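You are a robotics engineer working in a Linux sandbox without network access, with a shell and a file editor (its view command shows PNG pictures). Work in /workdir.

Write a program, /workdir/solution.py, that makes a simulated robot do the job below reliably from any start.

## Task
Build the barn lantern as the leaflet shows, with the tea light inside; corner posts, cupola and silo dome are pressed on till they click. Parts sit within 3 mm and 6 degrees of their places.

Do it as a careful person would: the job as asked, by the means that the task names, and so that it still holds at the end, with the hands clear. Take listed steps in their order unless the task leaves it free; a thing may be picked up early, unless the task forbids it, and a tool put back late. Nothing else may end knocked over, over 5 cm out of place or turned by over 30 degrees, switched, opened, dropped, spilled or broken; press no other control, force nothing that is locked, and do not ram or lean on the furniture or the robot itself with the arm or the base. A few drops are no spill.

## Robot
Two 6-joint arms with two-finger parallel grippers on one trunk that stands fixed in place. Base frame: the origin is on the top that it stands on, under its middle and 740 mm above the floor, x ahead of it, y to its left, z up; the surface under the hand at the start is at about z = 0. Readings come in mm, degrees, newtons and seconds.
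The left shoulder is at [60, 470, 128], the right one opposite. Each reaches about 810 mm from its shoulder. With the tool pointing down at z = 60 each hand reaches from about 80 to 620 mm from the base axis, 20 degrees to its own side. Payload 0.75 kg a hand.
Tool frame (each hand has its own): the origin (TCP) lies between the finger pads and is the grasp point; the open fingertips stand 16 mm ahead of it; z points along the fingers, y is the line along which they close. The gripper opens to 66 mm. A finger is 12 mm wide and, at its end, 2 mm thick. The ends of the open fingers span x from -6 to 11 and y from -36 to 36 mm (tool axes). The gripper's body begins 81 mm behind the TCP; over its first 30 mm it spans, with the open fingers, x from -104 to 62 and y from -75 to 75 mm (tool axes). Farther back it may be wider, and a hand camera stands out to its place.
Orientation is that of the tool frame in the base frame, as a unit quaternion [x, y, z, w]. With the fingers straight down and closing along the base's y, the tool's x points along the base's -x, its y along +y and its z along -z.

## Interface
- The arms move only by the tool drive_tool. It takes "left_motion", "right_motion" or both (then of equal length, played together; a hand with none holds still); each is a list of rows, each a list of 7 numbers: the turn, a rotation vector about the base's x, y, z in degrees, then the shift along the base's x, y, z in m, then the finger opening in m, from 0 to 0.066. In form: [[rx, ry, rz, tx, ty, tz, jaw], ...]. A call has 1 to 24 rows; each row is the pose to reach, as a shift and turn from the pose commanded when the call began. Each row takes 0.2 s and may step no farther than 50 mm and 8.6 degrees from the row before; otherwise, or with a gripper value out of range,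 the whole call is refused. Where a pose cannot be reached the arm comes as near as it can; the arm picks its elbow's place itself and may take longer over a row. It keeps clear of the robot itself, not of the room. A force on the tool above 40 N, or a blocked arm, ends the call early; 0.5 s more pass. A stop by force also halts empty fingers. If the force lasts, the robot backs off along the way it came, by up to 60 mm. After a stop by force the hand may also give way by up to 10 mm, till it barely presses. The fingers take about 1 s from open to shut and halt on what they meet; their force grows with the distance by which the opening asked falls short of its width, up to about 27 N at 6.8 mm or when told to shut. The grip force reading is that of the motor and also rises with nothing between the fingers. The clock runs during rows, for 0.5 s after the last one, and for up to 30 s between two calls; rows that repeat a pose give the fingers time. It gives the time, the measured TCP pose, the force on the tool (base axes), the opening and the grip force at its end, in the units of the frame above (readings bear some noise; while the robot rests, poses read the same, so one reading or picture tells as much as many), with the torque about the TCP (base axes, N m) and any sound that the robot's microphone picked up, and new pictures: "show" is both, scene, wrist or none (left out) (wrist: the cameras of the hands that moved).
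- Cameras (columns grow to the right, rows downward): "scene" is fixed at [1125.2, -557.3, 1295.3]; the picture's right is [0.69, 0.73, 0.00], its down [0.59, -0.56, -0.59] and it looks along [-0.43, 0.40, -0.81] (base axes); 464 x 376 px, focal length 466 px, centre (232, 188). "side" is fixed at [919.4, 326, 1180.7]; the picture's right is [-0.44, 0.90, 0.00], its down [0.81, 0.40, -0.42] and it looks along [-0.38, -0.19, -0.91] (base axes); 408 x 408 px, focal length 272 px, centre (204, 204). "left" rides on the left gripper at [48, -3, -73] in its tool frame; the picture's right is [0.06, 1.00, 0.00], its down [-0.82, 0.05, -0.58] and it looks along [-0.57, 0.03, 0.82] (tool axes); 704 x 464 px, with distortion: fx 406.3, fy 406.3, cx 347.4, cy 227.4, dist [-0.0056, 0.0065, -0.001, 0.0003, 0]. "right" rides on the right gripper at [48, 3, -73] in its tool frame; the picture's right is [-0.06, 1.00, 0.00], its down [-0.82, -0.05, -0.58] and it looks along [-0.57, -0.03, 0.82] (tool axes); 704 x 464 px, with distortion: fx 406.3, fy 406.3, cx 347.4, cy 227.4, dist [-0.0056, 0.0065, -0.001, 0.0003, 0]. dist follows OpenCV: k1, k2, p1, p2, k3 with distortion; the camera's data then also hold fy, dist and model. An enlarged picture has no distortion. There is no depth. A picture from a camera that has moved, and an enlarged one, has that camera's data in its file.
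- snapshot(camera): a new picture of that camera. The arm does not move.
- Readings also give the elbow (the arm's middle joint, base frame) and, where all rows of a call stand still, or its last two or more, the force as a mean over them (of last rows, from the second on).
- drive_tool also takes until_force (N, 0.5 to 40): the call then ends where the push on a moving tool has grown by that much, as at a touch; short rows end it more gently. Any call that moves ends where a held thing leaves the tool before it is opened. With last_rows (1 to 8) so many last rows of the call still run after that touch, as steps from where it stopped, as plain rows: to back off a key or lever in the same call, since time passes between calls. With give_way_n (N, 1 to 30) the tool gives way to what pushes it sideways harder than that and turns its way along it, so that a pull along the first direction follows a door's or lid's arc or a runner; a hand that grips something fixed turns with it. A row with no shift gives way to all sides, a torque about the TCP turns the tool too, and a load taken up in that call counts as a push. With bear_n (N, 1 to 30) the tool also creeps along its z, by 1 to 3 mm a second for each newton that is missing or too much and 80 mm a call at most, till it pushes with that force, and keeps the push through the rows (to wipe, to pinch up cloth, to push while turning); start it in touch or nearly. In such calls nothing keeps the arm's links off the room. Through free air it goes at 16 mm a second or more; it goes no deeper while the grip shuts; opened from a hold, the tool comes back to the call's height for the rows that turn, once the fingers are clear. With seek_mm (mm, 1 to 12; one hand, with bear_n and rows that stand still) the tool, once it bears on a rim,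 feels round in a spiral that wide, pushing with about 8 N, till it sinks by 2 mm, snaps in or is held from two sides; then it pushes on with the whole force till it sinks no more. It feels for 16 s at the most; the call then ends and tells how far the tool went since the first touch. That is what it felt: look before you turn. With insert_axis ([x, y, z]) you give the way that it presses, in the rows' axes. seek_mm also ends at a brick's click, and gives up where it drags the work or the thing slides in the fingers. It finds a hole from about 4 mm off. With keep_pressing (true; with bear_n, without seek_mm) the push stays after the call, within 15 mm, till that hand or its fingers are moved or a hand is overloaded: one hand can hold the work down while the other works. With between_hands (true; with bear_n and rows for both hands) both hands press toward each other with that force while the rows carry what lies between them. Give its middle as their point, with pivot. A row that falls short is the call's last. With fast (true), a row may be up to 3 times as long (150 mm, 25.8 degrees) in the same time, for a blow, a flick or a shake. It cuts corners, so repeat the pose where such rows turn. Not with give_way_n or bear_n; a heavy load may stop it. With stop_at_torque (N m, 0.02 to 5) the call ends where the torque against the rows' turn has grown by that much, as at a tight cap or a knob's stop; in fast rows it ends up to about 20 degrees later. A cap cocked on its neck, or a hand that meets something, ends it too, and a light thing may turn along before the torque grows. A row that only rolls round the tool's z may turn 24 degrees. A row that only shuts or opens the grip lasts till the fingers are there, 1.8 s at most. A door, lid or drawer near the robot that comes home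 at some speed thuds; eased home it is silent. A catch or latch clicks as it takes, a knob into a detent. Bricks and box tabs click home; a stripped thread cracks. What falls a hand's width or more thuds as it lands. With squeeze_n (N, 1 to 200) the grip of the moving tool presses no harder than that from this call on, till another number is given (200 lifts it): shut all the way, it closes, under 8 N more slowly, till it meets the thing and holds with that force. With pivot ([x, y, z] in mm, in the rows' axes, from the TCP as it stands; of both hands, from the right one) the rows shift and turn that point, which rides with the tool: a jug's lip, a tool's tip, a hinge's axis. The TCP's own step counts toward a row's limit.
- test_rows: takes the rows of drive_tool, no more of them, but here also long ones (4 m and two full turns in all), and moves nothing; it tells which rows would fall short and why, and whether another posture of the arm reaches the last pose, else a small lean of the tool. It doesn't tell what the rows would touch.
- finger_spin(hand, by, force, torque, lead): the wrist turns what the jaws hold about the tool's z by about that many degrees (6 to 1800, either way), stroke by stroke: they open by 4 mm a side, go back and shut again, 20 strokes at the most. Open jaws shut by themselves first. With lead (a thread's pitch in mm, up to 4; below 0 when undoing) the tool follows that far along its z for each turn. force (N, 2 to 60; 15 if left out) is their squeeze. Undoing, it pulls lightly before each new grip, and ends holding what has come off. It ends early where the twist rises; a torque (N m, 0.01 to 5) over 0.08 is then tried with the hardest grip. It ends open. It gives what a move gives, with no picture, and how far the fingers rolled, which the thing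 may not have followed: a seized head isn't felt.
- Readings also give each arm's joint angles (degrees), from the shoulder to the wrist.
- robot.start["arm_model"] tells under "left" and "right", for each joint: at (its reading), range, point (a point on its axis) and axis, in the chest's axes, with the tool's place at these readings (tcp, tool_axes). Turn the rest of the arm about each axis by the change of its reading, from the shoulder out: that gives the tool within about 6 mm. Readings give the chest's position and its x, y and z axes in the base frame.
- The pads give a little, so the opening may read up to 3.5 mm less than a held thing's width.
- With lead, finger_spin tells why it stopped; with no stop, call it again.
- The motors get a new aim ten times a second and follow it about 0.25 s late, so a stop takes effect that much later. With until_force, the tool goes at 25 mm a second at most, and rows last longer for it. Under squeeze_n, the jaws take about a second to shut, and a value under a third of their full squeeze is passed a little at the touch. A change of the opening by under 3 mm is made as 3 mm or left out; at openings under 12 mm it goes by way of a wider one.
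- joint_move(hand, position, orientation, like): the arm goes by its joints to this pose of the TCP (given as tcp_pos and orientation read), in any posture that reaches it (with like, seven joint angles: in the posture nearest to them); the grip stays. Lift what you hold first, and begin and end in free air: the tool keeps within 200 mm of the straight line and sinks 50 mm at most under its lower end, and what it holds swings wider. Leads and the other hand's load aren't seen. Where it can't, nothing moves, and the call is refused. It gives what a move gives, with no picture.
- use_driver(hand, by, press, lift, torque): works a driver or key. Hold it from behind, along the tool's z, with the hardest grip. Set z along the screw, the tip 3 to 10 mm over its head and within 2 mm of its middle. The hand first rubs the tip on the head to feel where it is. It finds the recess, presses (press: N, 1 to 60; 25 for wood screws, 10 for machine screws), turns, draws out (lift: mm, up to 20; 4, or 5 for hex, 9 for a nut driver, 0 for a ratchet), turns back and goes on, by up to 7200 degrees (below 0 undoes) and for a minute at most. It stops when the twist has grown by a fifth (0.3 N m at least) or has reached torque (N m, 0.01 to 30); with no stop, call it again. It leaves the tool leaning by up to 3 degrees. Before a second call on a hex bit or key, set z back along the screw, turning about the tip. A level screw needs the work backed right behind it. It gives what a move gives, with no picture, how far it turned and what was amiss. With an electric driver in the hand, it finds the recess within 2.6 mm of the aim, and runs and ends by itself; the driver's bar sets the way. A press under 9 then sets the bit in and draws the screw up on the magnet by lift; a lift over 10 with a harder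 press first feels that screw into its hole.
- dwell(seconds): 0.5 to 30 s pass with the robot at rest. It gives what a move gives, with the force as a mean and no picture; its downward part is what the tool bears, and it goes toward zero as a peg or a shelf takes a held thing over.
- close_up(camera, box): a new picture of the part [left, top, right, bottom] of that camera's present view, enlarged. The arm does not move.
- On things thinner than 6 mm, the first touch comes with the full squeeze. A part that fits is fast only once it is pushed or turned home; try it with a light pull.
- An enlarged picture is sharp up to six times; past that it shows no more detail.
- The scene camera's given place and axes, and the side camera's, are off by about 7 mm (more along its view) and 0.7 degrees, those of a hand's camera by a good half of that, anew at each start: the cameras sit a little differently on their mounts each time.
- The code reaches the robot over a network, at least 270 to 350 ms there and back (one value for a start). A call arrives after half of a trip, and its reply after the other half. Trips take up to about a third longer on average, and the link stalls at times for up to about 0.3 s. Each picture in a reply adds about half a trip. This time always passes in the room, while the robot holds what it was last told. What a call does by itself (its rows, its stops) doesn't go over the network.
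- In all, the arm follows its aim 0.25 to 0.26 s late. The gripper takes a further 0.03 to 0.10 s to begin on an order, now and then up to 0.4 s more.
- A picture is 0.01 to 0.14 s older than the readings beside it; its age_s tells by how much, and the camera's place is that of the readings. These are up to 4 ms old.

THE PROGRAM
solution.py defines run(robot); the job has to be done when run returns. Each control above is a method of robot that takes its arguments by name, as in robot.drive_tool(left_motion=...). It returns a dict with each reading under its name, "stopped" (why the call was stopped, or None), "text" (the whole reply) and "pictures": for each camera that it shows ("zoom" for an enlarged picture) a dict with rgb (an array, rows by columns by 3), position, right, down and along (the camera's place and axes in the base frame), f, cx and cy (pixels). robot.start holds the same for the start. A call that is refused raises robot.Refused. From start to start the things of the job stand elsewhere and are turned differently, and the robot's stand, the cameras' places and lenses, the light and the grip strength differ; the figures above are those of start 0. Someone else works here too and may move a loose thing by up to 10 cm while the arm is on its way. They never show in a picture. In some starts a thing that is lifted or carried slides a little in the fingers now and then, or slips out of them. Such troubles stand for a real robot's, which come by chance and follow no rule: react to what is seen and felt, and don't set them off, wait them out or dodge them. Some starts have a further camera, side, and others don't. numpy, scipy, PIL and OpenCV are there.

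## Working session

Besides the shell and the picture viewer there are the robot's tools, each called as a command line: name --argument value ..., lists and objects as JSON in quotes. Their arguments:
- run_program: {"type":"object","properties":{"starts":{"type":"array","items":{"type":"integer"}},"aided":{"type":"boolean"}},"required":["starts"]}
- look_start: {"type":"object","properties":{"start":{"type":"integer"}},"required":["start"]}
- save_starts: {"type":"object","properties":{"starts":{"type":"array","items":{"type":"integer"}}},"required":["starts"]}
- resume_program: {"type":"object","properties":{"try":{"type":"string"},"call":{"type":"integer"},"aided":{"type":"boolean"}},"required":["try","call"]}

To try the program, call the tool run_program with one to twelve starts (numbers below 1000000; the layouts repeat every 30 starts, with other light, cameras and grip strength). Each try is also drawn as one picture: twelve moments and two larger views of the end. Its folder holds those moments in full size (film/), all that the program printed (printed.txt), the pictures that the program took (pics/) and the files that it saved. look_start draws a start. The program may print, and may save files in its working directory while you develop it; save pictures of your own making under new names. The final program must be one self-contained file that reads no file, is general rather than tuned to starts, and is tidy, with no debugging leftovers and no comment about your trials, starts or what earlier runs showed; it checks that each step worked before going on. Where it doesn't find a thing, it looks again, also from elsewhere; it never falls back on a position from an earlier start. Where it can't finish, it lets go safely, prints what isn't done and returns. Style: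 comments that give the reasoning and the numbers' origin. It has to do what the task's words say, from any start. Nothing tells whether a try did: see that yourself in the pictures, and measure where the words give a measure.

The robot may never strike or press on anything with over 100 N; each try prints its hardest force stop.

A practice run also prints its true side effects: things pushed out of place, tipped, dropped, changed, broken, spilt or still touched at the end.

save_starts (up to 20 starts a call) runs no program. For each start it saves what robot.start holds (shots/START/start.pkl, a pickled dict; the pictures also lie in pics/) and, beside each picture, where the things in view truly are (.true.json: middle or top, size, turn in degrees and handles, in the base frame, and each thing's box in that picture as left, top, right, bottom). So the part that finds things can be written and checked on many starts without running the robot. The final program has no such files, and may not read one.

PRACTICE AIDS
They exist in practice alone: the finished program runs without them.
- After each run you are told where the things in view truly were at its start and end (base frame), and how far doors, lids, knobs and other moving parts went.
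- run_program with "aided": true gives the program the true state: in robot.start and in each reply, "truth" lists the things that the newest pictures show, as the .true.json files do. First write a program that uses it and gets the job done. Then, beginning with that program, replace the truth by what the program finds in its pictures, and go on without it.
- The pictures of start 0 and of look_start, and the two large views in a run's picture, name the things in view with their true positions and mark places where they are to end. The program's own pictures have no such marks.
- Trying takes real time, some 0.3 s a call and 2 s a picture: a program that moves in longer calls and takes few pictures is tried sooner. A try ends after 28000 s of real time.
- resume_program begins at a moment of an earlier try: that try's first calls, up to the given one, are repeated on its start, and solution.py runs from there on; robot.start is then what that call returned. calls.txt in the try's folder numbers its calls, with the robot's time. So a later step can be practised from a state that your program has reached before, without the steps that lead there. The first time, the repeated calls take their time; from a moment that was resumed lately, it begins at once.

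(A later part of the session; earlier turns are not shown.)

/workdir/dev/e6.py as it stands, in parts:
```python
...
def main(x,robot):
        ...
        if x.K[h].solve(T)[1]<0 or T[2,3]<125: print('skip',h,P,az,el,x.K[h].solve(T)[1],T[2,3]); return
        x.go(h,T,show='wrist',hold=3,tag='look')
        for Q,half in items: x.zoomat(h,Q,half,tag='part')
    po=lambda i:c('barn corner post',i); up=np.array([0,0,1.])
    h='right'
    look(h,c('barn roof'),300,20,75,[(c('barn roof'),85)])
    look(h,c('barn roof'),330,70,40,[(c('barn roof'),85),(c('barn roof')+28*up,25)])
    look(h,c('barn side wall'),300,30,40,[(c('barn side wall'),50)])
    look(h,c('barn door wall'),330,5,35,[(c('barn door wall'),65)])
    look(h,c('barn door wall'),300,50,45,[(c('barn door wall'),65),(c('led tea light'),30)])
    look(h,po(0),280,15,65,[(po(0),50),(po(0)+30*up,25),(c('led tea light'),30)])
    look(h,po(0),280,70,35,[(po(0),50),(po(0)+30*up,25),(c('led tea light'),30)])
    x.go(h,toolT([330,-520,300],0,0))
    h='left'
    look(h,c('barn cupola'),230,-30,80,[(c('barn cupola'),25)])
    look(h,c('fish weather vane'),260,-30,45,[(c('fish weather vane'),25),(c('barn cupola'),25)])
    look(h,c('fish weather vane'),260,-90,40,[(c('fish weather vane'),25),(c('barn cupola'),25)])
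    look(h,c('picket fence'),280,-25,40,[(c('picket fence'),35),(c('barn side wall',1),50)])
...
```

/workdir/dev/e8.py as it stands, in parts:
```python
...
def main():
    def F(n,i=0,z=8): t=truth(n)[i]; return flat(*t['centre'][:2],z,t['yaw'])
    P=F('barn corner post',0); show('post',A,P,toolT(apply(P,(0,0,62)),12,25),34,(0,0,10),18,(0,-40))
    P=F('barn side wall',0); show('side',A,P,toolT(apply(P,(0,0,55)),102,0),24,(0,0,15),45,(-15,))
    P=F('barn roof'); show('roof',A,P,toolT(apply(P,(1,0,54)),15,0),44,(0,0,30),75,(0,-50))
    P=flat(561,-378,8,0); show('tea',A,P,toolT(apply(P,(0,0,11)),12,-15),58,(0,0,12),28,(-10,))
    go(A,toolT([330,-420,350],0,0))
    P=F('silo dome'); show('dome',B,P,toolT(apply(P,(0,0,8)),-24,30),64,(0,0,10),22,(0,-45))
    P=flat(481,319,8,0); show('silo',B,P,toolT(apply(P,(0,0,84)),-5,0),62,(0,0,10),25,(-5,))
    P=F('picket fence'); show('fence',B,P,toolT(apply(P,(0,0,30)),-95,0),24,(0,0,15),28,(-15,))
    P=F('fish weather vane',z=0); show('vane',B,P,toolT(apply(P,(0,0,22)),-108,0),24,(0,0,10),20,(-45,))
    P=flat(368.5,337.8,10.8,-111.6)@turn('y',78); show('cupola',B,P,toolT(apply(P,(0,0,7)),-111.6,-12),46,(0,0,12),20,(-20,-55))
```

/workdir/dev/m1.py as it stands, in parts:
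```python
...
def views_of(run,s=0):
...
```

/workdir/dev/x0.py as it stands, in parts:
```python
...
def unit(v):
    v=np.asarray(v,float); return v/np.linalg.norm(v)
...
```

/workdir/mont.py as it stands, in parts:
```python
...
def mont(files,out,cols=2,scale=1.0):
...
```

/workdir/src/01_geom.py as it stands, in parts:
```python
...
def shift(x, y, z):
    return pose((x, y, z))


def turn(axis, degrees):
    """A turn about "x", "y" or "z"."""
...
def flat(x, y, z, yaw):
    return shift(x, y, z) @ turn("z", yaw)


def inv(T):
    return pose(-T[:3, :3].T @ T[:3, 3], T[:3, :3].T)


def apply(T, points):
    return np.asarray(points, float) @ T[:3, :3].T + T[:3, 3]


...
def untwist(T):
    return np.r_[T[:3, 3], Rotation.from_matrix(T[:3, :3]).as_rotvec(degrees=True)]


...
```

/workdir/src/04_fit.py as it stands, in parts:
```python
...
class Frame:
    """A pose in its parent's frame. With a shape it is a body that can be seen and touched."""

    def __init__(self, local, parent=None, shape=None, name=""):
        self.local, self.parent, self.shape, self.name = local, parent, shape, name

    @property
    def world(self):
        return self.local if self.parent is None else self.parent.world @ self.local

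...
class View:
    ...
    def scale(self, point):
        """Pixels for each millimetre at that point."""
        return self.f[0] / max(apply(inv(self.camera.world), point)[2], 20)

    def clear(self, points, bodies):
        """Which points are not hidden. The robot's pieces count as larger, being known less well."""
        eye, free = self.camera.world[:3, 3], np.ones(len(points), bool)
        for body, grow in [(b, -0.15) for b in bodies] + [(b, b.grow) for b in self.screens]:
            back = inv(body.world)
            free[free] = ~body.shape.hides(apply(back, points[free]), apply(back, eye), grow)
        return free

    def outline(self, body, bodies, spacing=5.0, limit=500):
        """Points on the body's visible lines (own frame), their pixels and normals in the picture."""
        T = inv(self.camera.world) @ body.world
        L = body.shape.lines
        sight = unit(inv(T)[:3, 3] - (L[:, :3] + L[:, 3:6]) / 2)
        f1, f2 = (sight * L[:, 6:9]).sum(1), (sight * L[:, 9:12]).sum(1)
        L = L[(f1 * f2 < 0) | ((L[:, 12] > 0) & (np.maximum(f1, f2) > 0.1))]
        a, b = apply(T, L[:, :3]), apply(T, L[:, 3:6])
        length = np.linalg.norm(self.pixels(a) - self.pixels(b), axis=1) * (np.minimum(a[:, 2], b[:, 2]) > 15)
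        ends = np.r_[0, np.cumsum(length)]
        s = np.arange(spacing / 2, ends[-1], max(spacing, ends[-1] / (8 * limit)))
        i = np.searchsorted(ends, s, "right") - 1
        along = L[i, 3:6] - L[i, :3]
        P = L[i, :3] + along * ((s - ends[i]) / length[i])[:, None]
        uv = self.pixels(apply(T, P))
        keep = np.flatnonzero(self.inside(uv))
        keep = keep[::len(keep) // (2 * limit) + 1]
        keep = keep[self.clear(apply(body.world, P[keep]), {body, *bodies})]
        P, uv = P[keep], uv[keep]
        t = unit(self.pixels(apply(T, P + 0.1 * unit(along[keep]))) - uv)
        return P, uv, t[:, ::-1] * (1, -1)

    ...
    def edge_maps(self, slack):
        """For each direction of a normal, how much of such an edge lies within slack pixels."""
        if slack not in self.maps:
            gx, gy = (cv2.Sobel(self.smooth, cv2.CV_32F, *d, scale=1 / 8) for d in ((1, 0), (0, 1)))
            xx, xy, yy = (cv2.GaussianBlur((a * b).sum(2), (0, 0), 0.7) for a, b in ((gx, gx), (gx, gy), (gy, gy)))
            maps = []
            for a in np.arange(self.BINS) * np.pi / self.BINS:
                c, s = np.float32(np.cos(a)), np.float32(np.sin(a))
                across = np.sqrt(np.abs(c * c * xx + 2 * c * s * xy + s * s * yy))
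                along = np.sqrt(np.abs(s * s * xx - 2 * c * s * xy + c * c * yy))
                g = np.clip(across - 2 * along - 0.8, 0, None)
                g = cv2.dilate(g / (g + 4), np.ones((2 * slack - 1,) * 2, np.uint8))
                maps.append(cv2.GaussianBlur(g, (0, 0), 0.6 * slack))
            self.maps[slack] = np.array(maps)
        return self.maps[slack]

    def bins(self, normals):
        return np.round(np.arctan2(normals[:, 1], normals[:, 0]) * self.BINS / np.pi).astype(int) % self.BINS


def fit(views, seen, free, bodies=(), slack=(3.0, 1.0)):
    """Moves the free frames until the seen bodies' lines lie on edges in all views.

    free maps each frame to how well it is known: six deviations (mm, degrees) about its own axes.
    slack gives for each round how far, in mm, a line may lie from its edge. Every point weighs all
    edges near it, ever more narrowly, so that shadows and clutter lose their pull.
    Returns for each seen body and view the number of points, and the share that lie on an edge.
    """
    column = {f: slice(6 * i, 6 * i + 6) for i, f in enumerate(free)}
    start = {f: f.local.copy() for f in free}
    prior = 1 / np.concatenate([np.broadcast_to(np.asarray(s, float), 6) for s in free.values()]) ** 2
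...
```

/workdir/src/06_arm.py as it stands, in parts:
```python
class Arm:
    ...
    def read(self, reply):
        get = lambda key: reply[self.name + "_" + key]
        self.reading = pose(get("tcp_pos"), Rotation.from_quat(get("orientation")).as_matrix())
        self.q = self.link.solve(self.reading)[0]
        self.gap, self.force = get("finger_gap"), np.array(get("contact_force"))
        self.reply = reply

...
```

View /workdir/tmp/a.png

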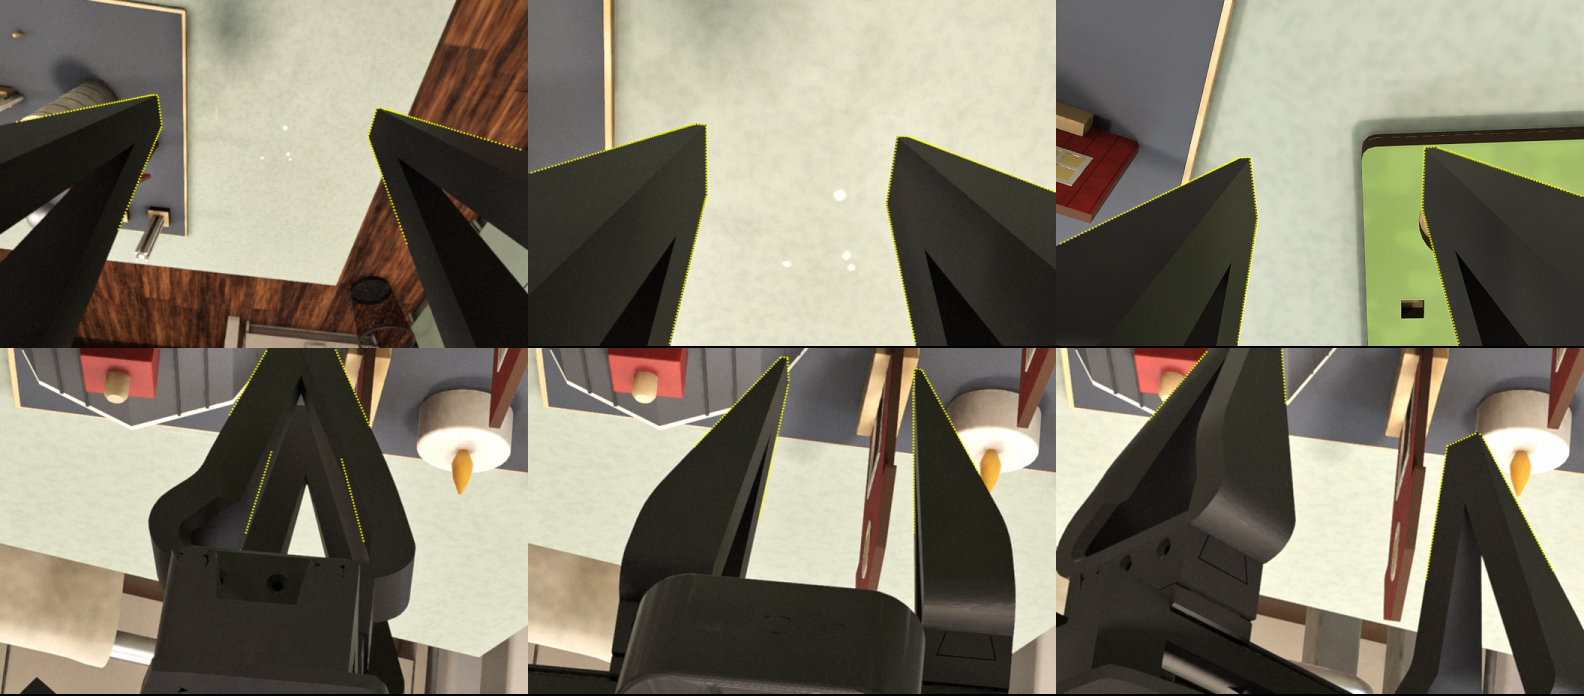

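```bash
cd /workdir; cat > src/02_shape.py <<'E'


# ----------------------------------------------------------------------------
# Shapes: the lines that a camera sees, and convex pieces that hide or collide
# ----------------------------------------------------------------------------

def circle(r, x=0.0, y=0.0, n=40):
    a = np.arange(n) * 2 * np.pi / n
    return np.c_[x + r * np.cos(a), y + r * np.sin(a)]


def oblong(w, h, x=0.0, y=0.0):
    return np.array([(-1, -1), (1, -1), (1, 1), (-1, 1)]) * (w / 2, h / 2) + (x, y)


def span(x0, x1, y0, y1):
    return oblong(x1 - x0, y1 - y0, (x0 + x1) / 2, (y0 + y1) / 2)


def mirrored(half):
    """A closed outline from its right half, given from the bottom up."""
    return np.array(list(half) + [(-x, z) for x, z in half[::-1] if x > 0], float)


def lattice(*axes):
    return np.stack(np.meshgrid(*axes, indexing="ij"), -1).reshape(-1, len(axes)).astype(float)


def steps(reach, step):
    return step * np.arange(-round(reach / step), round(reach / step) + 1)


class Shape:
    CREASE = np.cos(np.radians(20))  # a flatter bend shows only as an outline

    def __init__(self):
        self.lines = np.zeros((0, 13))  # two ends, two face normals, 1 for a crease or paint
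        self.pieces = []                # the corners of each convex piece

    def draw(self, a, b, n1, n2, crease=None):
        a, b, n1, n2 = np.broadcast_arrays(*np.atleast_2d(a, b, n1, n2))
        crease = (n1 * n2).sum(1) < self.CREASE if crease is None else np.full(len(a), crease)
        self.lines = np.vstack([self.lines, np.c_[a, b, n1, n2, crease]])

    def paint(self, outline, T):
        """A figure in the xy plane of T that is seen from its +z side."""
        P = apply(T, np.c_[outline, np.zeros(len(outline))])
        self.draw(P, np.roll(P, -1, 0), T[:3, 2], T[:3, 2], True)

    def loft(self, *levels, T=np.eye(4), drawn=True, solid=True, crease=None):
        """The convex piece through outlines given as (outline, height)."""
        points = apply(T, np.vstack([np.c_[o, np.full(len(o), z)] for o, z in levels]))
        if solid:
            self.pieces.append(points)
        if drawn:
            hull = ConvexHull(points)
            normals = hull.equations[:, :3]
            bent = (normals[:, None] * normals[hull.neighbors]).sum(2) < 0.99999
            i, k = np.nonzero(bent & (hull.neighbors > np.arange(len(normals))[:, None]))
            self.draw(points[hull.simplices[i, k - 1]], points[hull.simplices[i, k - 2]],
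                      normals[i], normals[hull.neighbors[i, k]], crease)

    def prism(self, outline, low, high, **options):
        self.loft((outline, low), (outline, high), **options)

    def lathe(self, *profile, crease=None):
        """A convex turned piece about z; the profile lists (radius, height)."""
        self.loft(*[(circle(r), z) for r, z in profile], solid=False, crease=crease)
        self.loft(*[(circle(r, n=16), z) for r, z in profile], drawn=False)

    def ring(self, r, z):
        P = np.c_[circle(r), np.full(40, z)]
        self.draw(P, np.roll(P, -1, 0), unit(P * (1, 1, 0)), unit(P * (1, 1, 0)), True)

    def board(self, outline, pieces=None, figures=(), half=2.0):
        """A board in the xz plane: its anticlockwise outline, and figures on both faces."""
        P = np.insert(np.asarray(outline, float), 1, 0.0, axis=1)
        Q, y = np.roll(P, -1, 0), np.array([0, 1.0, 0])
        normals = unit(np.cross(Q - P, -y))
        self.draw(P - half * y, P + half * y, np.roll(normals, 1, 0), normals)
        for side in (-y, y):
            self.draw(P + half * side, Q + half * side, normals, side)
        for piece in pieces or [outline]:
            self.prism(piece, -half, half, T=turn("x", 90), drawn=False)
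        for figure, yaw in itertools.product(figures, (0, 180)):
            self.paint(figure, turn("z", yaw) @ turn("x", 90) @ shift(0, 0, half))

    def add(self, other, T):
        L, R = other.lines, T[:3, :3].T
        moved = np.c_[apply(T, L[:, :3]), apply(T, L[:, 3:6]), L[:, 6:9] @ R, L[:, 9:12] @ R, L[:, 12]]
        self.lines = np.vstack([self.lines, moved])
        self.pieces += [apply(T, piece) for piece in other.pieces]

    def finish(self, spacing=5.0):
        """Works out the pieces' planes, and a cloud of points on them that lie so far apart."""
        hulls = [ConvexHull(piece) for piece in self.pieces]
        planes = [np.unique(hull.equations.round(4), axis=0) for hull in hulls]
        self.planes, self.first = np.vstack(planes), np.cumsum([0] + [len(p) for p in planes[:-1]])
        self.corners = np.vstack(self.pieces)
        self.low, self.high = self.corners.min(0), self.corners.max(0)
        self.middle = (self.low + self.high) / 2
        self.radius = np.linalg.norm(self.corners - self.middle, axis=1).max()
        cloud = [self.corners]
        for triangle in np.vstack([hull.points[hull.simplices] for hull in hulls]):
            shares = lattice(*[np.linspace(0, 1, int(np.ptp(triangle, axis=0).max() / spacing) + 2)] * 2)
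            cloud.append(triangle[0] + shares[shares.sum(1) < 1.001] @ (triangle[1:] - triangle[0]))
        cloud = np.vstack(cloud)
        self.cloud = cloud[np.unique(np.round(cloud / spacing) @ (1, 1e3, 1e6), return_index=True)[1]]
        return self

    def distance(self, points):
        """How far points lie outside (never too much; below 0 inside)."""
        d = np.maximum(self.low - points, points - self.high).max(1)
        near = d < 25
        if near.any():
            beyond = points[near] @ self.planes[:, :3].T + self.planes[:, 3]
            d[near] = np.maximum(d[near], np.maximum.reduceat(beyond, self.first, axis=1).min(1))
        return d

    def hides(self, points, eye, grow):
        """Which points have the shape, grown by so much, between them and the eye."""
        hidden = np.zeros(len(points), bool)
        ray = eye - points
        t = np.clip(((self.middle - points) * ray).sum(1) / (ray * ray).sum(1), 0, 1)
        near = np.linalg.norm(points + t[:, None] * ray - self.middle, axis=1) < self.radius + 2 * abs(grow)
        if near.any():
            out = points[near] @ self.planes[:, :3].T + (self.planes[:, 3] - grow)
            rate = ray[near] @ self.planes[:, :3].T
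            cross = -out / np.where(np.abs(rate) < 1e-9, 1e-9, rate)
            enter = np.maximum.reduceat(np.where(rate < -1e-9, cross, 0), self.first, axis=1)
            leave = np.minimum.reduceat(np.where(rate >= -1e-9, cross, 1), self.first, axis=1)
            housing = 1 - 25 / np.linalg.norm(ray[near], axis=1, keepdims=True)  # a camera's own hides nothing
            hidden[near] = (np.maximum(enter, 0) < np.minimum(leave, housing)).any(1)
        return hidden
E
cat > src/03_parts.py <<'E'


# ----------------------------------------------------------------------------
# The kit and the robot as shapes. All sizes were measured in enlarged pictures.
# A part's origin is the middle of its foot.
# ----------------------------------------------------------------------------

YARD = 14.3                # height of the base's top
FELT = 8.0                 # height of a tray's top
BARN = -28.0               # the barn's middle on the base, along x
HOLES = oblong(84, 92, BARN)
SILO_AT, FENCE_AT = (62, 22), (62, -48)


def base_shape():
    s = Shape()
    corners = np.roll(oblong(184, 124), 2, 0)
    outline = np.vstack([circle(6, x, y, 12)[np.arange(3 * i, 3 * i + 4) % 12] for i, (x, y) in enumerate(corners)])
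    s.prism(outline, 0, YARD, drawn=False)
    for figure in [outline, circle(19.7, BARN), circle(21.7, *SILO_AT), oblong(57, 4.8, *FENCE_AT),
                   *[oblong(10.6, 10.6, *hole) for hole in HOLES]]:
        s.paint(figure, shift(0, 0, YARD))
    return s.finish(10)


def tea_light_shape():
    s = Shape()
    s.lathe((18, 0), (19, 1.4), (19, 16.3), (17.8, 17.5), crease=False)
    s.lathe((2.2, 17.5), (4.4, 23), (3, 30), (0.4, 37), crease=False)
    s.ring(18.7, 16.7)
    return s.finish()


def post_shape():
    s = Shape()
    s.loft((oblong(7.6, 7.6), 0), (oblong(10, 10), 2), (oblong(10, 10), 8.5))
    s.loft((oblong(8.6, 8.6), 8.5), (oblong(8.6, 8.6), 69.5), (oblong(5.6, 5.6), 72.5))
    rib, tip = span(2.4, 7, 2.4, 7), span(3.9, 7, 3.9, 7)
    for yaw in (0, 90, 180, 270):
        s.loft((rib, 8.5), (rib, 69.5), (tip, 72.5), T=turn("z", yaw))
    return s.finish()


def side_wall_shape():
    s = Shape()
    s.board(mirrored([(39.8, 0), (41.3, 3), (41.3, 64)]), figures=[oblong(22, 24, x, 38) for x in (-18, 18)])
    return s.finish()


def gable_shape(door):
    s = Shape()
    wall, gable = [(35.8, 0), (37.3, 3), (37.3, 64.5)], [(48.8, 64.5), (48.8, 66.3), (34, 90), (0, 104)]
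    s.board(mirrored(wall + gable), [mirrored(wall), mirrored(gable)], [circle(11, 0, 76), door])
    return s.finish()


def roof_shape():
    s = Shape()
    edge = np.array([(0, 45.3), (34, 31.3), (54.3, 0), (56.7, 1.6), (36, 33.7), (0, 48.5)])
    slabs = [edge[i] * (side, 1) for i in ([0, 1, 4, 5], [1, 2, 3, 4]) for side in (-1, 1)]
    s.board(mirrored(edge), slabs, half=59)
    for side, y, i in itertools.product((-1, 1), (-56, 56), (3, 4)):  # where the white trim ends
        (x0, z0), (x1, z1) = edge[i], edge[i + 1]
        normal = unit((side * (z1 - z0), 0, x0 - x1))
        s.draw((side * x0, y, z0), (side * x1, y, z1), normal, normal, True)
    s.prism(oblong(24, 24), 43.6, 60.5)
    s.lathe((4, 60.5), (4, 67.5), (3, 69))
    return s.finish(7)


def cupola_shape():
    s = Shape()
    s.lathe((11, 0), (11, 15))
    s.lathe((14, 15), (14, 16.5), (2, 25))
    s.lathe((1.5, 25), (1.5, 35.2), (0.3, 37.2), crease=False)
    for z in (4, 5, 7, 8, 10, 11):
        s.ring(11.15, z)
    return s.finish(4)


def vane_shape():
    s = Shape()
    a = np.radians(np.linspace(-166, 166, 25))
    body = np.c_[5.4 + 17 * np.cos(a), 21.5 + 8.5 * np.sin(a)]
    tail = np.array([body[-1], (-22.3, 29.3), (-19.6, 21.5), (-22.3, 13.7), body[0]])
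    s.board(np.vstack([body, tail[1:4]]), [body, tail], [circle(1.6, 15.6, 23.5, 12)])
    s.lathe((5, 0), (5, 14))
    return s.finish(4)


def silo_shape():
    s = Shape()
    s.lathe((20, 0), (21, 1.5), (21, 92.2))
    s.lathe((10, 92.2), (10, 97.7), (8.5, 99.2))
    for z, edge in itertools.product((21, 37, 53, 69, 85), (-0.7, 0.7)):
        s.ring(21.2, z + edge)
    return s.finish(6)


def dome_shape():
    s = Shape()
    s.lathe((22.2, 0), *[(22.2 * np.cos(a), 9 + 14 * np.sin(a)) for a in np.radians(np.arange(0, 89, 11))],
            crease=False)
    return s.finish()


def fence_shape():
    s = Shape()
    pickets = [(x + dx, z) for x in (24.5, 14.7, 4.9)
               for dx, z in ((3.5, 31), (3.5, 35), (0, 39), (-3.5, 35), (-3.5, 31))]
    foot = [(26.8, 0), (28, 2)]
    s.board(mirrored(foot + pickets[1:]), [mirrored(foot + [(28, 35), (24.5, 39)])],
            [oblong(2.8, 7.3, x, 23.5) for x in steps(19.6, 9.8)])
    return s.finish()


def tray_layout(side):
    """What stands in the holders of the left (1) or the right (-1) tray, and where."""
    things = [("side wall", 35, -67), ("rear wall" if side > 0 else "door wall", -5, 60),
              ("post", 105, 38), ("post", 105, 93)] + [("fence", -40, -72)] * (side > 0)
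    return [(name, flat(x, side * y, FELT, 90)) for name, x, y in things]


def tray_shape(side):
    s = Shape()
    s.prism(oblong(290, 258), 0, FELT, drawn=False)
    s.paint(oblong(284, 252), shift(0, 0, FELT))
    for name, T in tray_layout(side):
        if name == "post":
            s.prism(oblong(26, 26), 0, 9, T=T)
        else:
            for y in (-6, 6):
                s.prism(oblong(42 if name in ("side wall", "fence") else 64, 7, 0, y), 0, 11.5, T=T)
    if side > 0:
        s.prism(oblong(3, 3, -105, -25), FELT, FELT + 12, drawn=False)  # a pin meant for the vane
    return s.finish(20)


def leaflet_shape():
    s = Shape()
    s.loft((span(-97, 97, -210, 210), 0), (span(-97, -90, -210, 210), 265), drawn=False)
    s.paint(oblong(322, 420), shift(4, 0, 133) @ turn("y", 55))
    return s.finish(40)


def finger_shape(side):
    """A finger whose tip lies against the plane y = 0. Only the wedge at its end is drawn."""
    s = Shape()
    tip, neck, bulge, root = [(span(*box) * (1, side), z) for box, z in (
        ((-1.3, 8.7, -0.1, 1.45), 16), ((-13.6, 15.3, 3.3, 16.7), -18),
        ((-24, 31, 5, 26), -46), ((-18, 24, 6, 27), -72))]
    s.loft(tip, neck, crease=False)
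    s.lines = s.lines[s.lines[:, [2, 5]].max(1) > 0]
    s.loft(neck, bulge, root, drawn=False)
    return s.finish(6)


def blocks(*boxes):
    s = Shape()
    for *outline, low, high in boxes:
        s.prism(span(*outline), low, high, drawn=False)
    return s.finish(16)


FINGERS = {side: finger_shape(side) for side in (-1, 1)}
# Rail, motor, the camera, and a camera bracket opposite; these and the links have some millimetres to spare.
PALM = blocks((-24, 33, -80, 80, -108, -68), (-42, 34, -32, 32, -225, -85), (30, 68, -14, 14, -97, -64),
              (-114, -40, -27, 27, -146, -84))
FOREARM = blocks((-35, 200, -42, 42, -42, 42), (200, 320, -32, 32, -28, 28))
UPPER_ARM = blocks((-40, 306, -45, 45, -30, 80))
PAD = np.array([3.7, 0.0, 13.0])  # the fingers flare, so they pinch here, just behind their ends
E
python3 - <<'E'
s=open('src/04_fit.py').read()
s=s.replace('''    def __init__(self, local, parent=None, shape=None, name=""):
        self.local, self.parent, self.shape, self.name = local, parent, shape, name
''','''    def __init__(self, local, parent=None, shape=None, grow=-0.15):
        self.local, self.parent, self.shape = local, parent, shape
        self.grow = grow  # how much larger it counts when it hides things
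''')
s=s.replace('''        """Which points are not hidden. The robot's pieces count as larger, being known less well."""
        eye, free = self.camera.world[:3, 3], np.ones(len(points), bool)
        for body, grow in [(b, -0.15) for b in bodies] + [(b, b.grow) for b in self.screens]:
            back = inv(body.world)
''','''        """Which points of a body are not hidden."""
        eye, free = self.camera.world[:3, 3], np.ones(len(points), bool)
        for body in dict.fromkeys([own, *bodies, *self.screens]):
            back, grow = inv(body.world), -0.15 if body is own else body.grow
''').replace("def clear(self, points, bodies)","def clear(self, points, own, bodies)").replace("P[keep]), {body, *bodies})","P[keep]), body, bodies)")
s=s.replace('''

def fit(views''','''

def scan(views, body, T, shifts, bodies, slack):
    """The share of the body's lines that lie within slack mm of an edge, at pose T plus each shift."""
    ghost, total, count = Frame(T, None, body.shape), np.zeros(len(shifts)), 10
    for view in views:
        P, uv, normals = view.outline(ghost, [b for b in bodies if b is not body], 3, 70)
        C, (width, height) = view.camera.world, view.size
        maps = view.edge_maps(int(np.clip(round(slack * view.scale(ghost.middle)), 1, 8)))
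        near = apply(inv(C) @ T, P).astype(np.float32)[None] + (shifts @ C[:3, :3]).astype(np.float32)[:, None]
        depth = np.maximum(near[..., 2], 10) / np.float32(view.f[0])
        u = np.clip((near[..., 0] / depth + np.float32(view.centre[0] + 0.5)).astype(int), 0, width - 1)
        v = np.clip((near[..., 1] / depth + np.float32(view.centre[1] + 0.5)).astype(int), 0, height - 1)
        total += maps.take((view.bins(normals) * height + v) * width + u).sum(1)
        count += len(P)
    return total / count


def fit(views''')
s=s.replace('''            self.maps[slack] = np.array(maps)
''','''            self.maps[slack] = np.pad(np.array(maps)[:, 1:-1, 1:-1], ((0, 0), (1, 1), (1, 1)))
''')
open('src/04_fit.py','w').write(s)
E
cat > tmp/t.py <<'E'
exec(open('dev/m1.py').read())
L,V=views_of('data/m1'); ims=[]
def F(name,i=0,z=8):
    t=sorted([t for t in L[0]['truth'] if t['name']==name],key=lambda t:t['centre'][1])[i]; return flat(*t['centre'][:2],z,t['yaw'])
t0=time.time()
trays={s:Frame(F('barn side wall',int(s>0))@inv(tray_layout(s)[0][1]),None,tray_shape(s)) for s in (-1,1)}
B=[(Frame(F('barn roof'),None,roof_shape()),(10,13)),(Frame(F('barn side wall'),None,side_wall_shape()),(16,)),(Frame(F('barn door wall'),None,gable_shape(span(-19.5,19.5,0,45.5))),(21,)),
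(Frame(F('barn corner post'),None,post_shape()),(25,30)),(Frame(F('led tea light'),None,tea_light_shape()),(32,)),(Frame(F('fish weather vane',z=0)@turn('z',180),None,vane_shape()),(39,)),
(Frame(flat(368.5,337.8,10.8,-111.6)@turn('y',78),None,cupola_shape()),(40,)),(Frame(F('picket fence'),None,fence_shape()),(46,)),(Frame(F('silo dome'),None,dome_shape()),(55,)),(trays[-1],(23,)),(trays[1],(45,))]
print(time.time()-t0,[len(b.shape.cloud) for b,_ in B],[len(s.cloud) for s in (FINGERS[1],PALM,FOREARM,UPPER_ARM)])
bodies=[b for b,_ in B]
for b,vs in B:
    for i in vs:
        v=V[i]; v.screens=[Frame(shift(0,s*33,0),v.camera.parent,FINGERS[s],.5) for s in (-1,1)]; T0=b.local.copy(); t0=time.time()
        r=fit([v],[b],{b:[2,2,2,.3,.3,1]},bodies,(3,1.5,.7)); print(i,np.round(r[b,v],2),untwist(inv(T0)@b.local),round(time.time()-t0,2))
        im=draw(v,[b],bodies)
        for t in trays.values():
            if t is not b:
                k=t.local; t.local=b.local@inv(T0)@k; im=np.where(draw(v,[t],bodies)!=draw(v,[]),draw(v,[t],bodies,col=(255,0,255)),im); t.local=k
        if i!=32: ims.append(im)
        b.local=T0
mont(ims,'tmp/a.png',3,.8)
E
python3 tmp/t.py
```

```text
0.07711052894592285 [634, 238, 324, 134, 208, 137, 198, 115, 209, 221, 225] [279, 436, 548, 635]
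10 [636.     0.96] [ 1.68 -0.49 -0.3   0.04  0.06  0.27] 0.02
13 [603.     0.95] [ 1.86  0.08  0.43  0.31 -0.08  0.3 ] 0.02
16 [480.     0.92] [-0.14 -1.05 -0.11 -0.18 -0.06 -0.14] 0.02
21 [364.     0.97] [-0.76 -2.23 -0.49 -0.09 -0.16 -0.04] 0.01
25 [247.     0.97] [ 0.68 -1.96  0.31 -0.07 -0.11 -0.01] 0.01
30 [360.     0.95] [-0.23 -1.79 -0.01  0.07 -0.01 -0.21] 0.02
32 [251.     0.87] [-1.62 -1.    0.53 -0.28 -0.33  0.03] 0.01
39 [395.     0.75] [ 1.39  0.46 -0.41  0.26 -0.4   0.47] 0.02
40 [607.     0.95] [ 0.69  0.13 -0.45 -0.39  0.08 -0.07] 0.02
46 [411.     0.94] [-0.07  0.36 -0.34 -0.07  0.01  0.82] 0.02
55 [211.     0.95] [-2.68 -2.65  1.79 -0.03 -0.01  0.17] 0.01
23 [231.     0.92] [ 1.86  1.63  0.41  0.57  0.07 -0.48] 0.01
45 [330.     0.79] [-3.37 -0.92  2.25  0.08  0.31  0.71] 0.02
```

View /workdir/tmp/a.png

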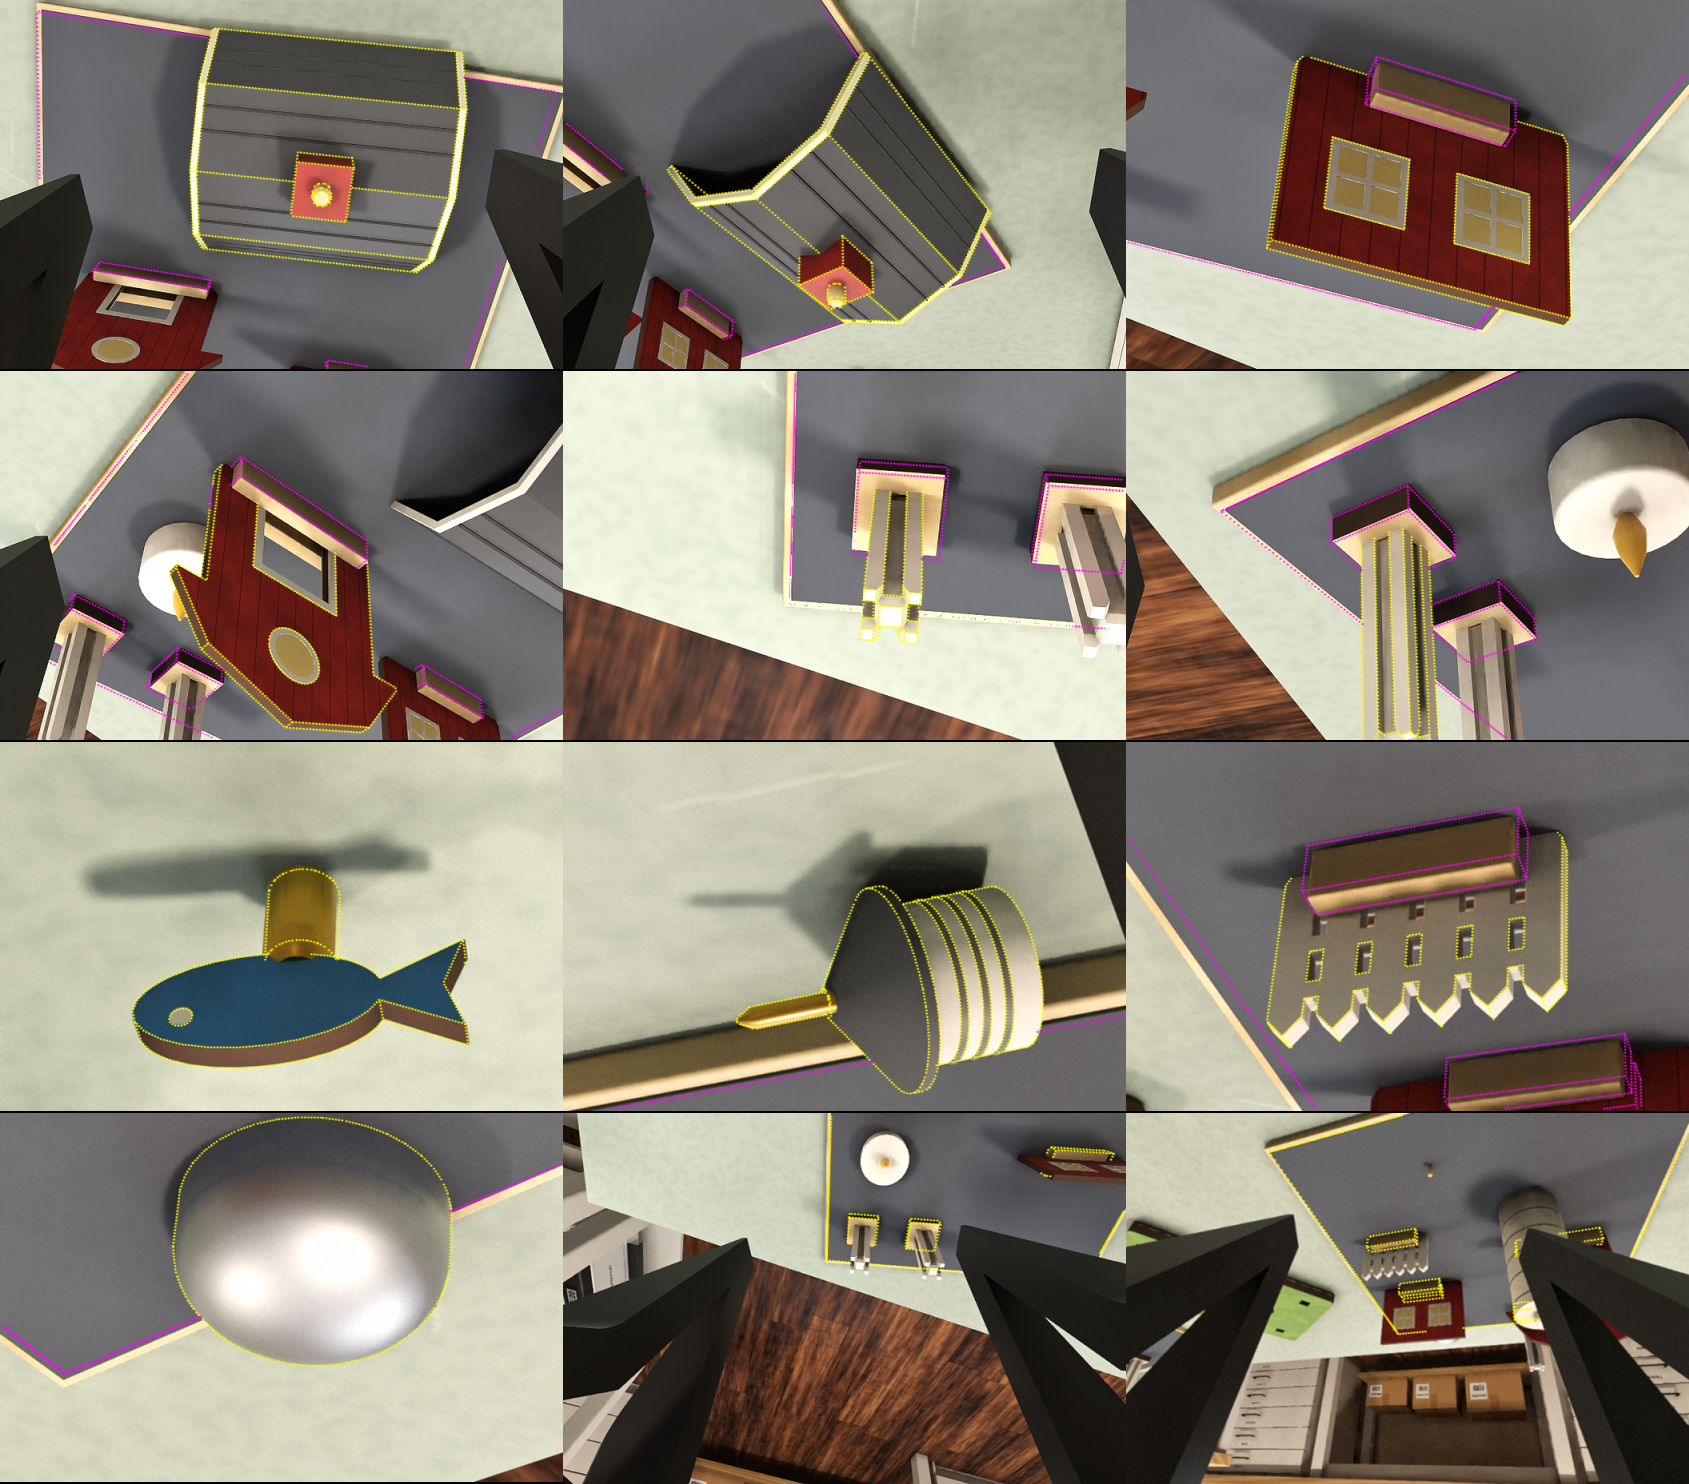

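```bash
cd /workdir && ls -la . src dev data
```

```text
.:
total 64
drwxr-xr-x 10 agent agent  4096 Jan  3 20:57 .
drwxr-xr-x 22 root  root   4096 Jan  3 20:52 ..
drwxr-xr-x  4 agent agent  4096 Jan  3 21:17 data
drwxr-xr-x  2 agent agent  4096 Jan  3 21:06 dev
-rw-r--r--  1 agent agent   629 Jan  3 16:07 mont.py
drwxr-xr-x  2 agent agent  4096 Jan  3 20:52 pics
drwxr-xr-x 14 agent agent  4096 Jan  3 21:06 runs
drwxr-xr-x 22 agent agent  4096 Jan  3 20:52 shots
-rw-r--r--  1 agent agent 15513 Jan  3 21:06 solution.py
drwxr-xr-x  2 agent agent  4096 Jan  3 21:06 src
drwxr-xr-x  3 agent agent  4096 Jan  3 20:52 start0
drwxr-xr-x  2 agent agent  4096 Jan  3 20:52 tmp

data:
total 152
drwxr-xr-x  4 agent agent   4096 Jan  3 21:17 .
drwxr-xr-x 10 agent agent   4096 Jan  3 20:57 ..
-rw-r--r--  1 agent agent   3026 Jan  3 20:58 cal0.pkl
-rw-r--r--  1 agent agent 132952 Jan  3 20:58 cal1.pkl
drwxr-xr-x  4 agent agent   4096 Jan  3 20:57 m1
drwxr-xr-x  4 agent agent   4096 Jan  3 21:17 m2

dev:
total 92
drwxr-xr-x  2 agent agent 4096 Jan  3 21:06 .
drwxr-xr-x 10 agent agent 4096 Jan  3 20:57 ..
-rw-r--r--  1 agent agent 2254 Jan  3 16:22 cal1.py
-rw-r--r--  1 agent agent 2943 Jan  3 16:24 cal2.py
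-rw-r--r--  1 agent agent  440 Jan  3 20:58 cal3.py
-rw-r--r--  1 agent agent 2088 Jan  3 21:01 dims.py
-rw-r--r--  1 agent agent  589 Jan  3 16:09 e1.py
-rw-r--r--  1 agent agent 1549 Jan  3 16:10 e2.py
-rw-r--r--  1 agent agent 1332 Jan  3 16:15 e3.py
-rw-r--r--  1 agent agent 1402 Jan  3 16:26 e4.py
-rw-r--r--  1 agent agent 2738 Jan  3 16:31 e5.py
-rw-r--r--  1 agent agent 1604 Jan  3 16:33 e5b.py
-rw-r--r--  1 agent agent 2803 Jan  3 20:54 e6.py
-rw-r--r--  1 agent agent 1671 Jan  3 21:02 e7.py
-rw-r--r--  1 agent agent 3133 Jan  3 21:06 e8.py
-rw-r--r--  1 agent agent 2357 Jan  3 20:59 lib.py
-rw-r--r--  1 agent agent 1950 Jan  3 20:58 m1.py
-rw-r--r--  1 agent agent 1387 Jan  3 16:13 meas.py
-rw-r--r--  1 agent agent  818 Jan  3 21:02 rec.py
-rw-r--r--  1 agent agent  476 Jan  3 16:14 truth.py
-rw-r--r--  1 agent agent 3374 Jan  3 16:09 x0.py
-rw-r--r--  1 agent agent 3394 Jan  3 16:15 x1.py
-rw-r--r--  1 agent agent 1332 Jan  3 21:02 x2.py

src:
total 52
drwxr-xr-x  2 agent agent  4096 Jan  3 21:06 .
drwxr-xr-x 10 agent agent  4096 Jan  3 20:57 ..
-rw-r--r--  1 agent agent  1635 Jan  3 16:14 01_geom.py
-rw-r--r--  1 agent agent  6690 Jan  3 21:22 02_shape.py
-rw-r--r--  1 agent agent  6487 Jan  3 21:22 03_parts.py
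-rw-r--r--  1 agent agent 11319 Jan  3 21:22 04_fit.py
-rw-r--r--  1 agent agent  3813 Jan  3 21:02 05_kin.py
-rw-r--r--  1 agent agent  4782 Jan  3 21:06 06_arm.py
```

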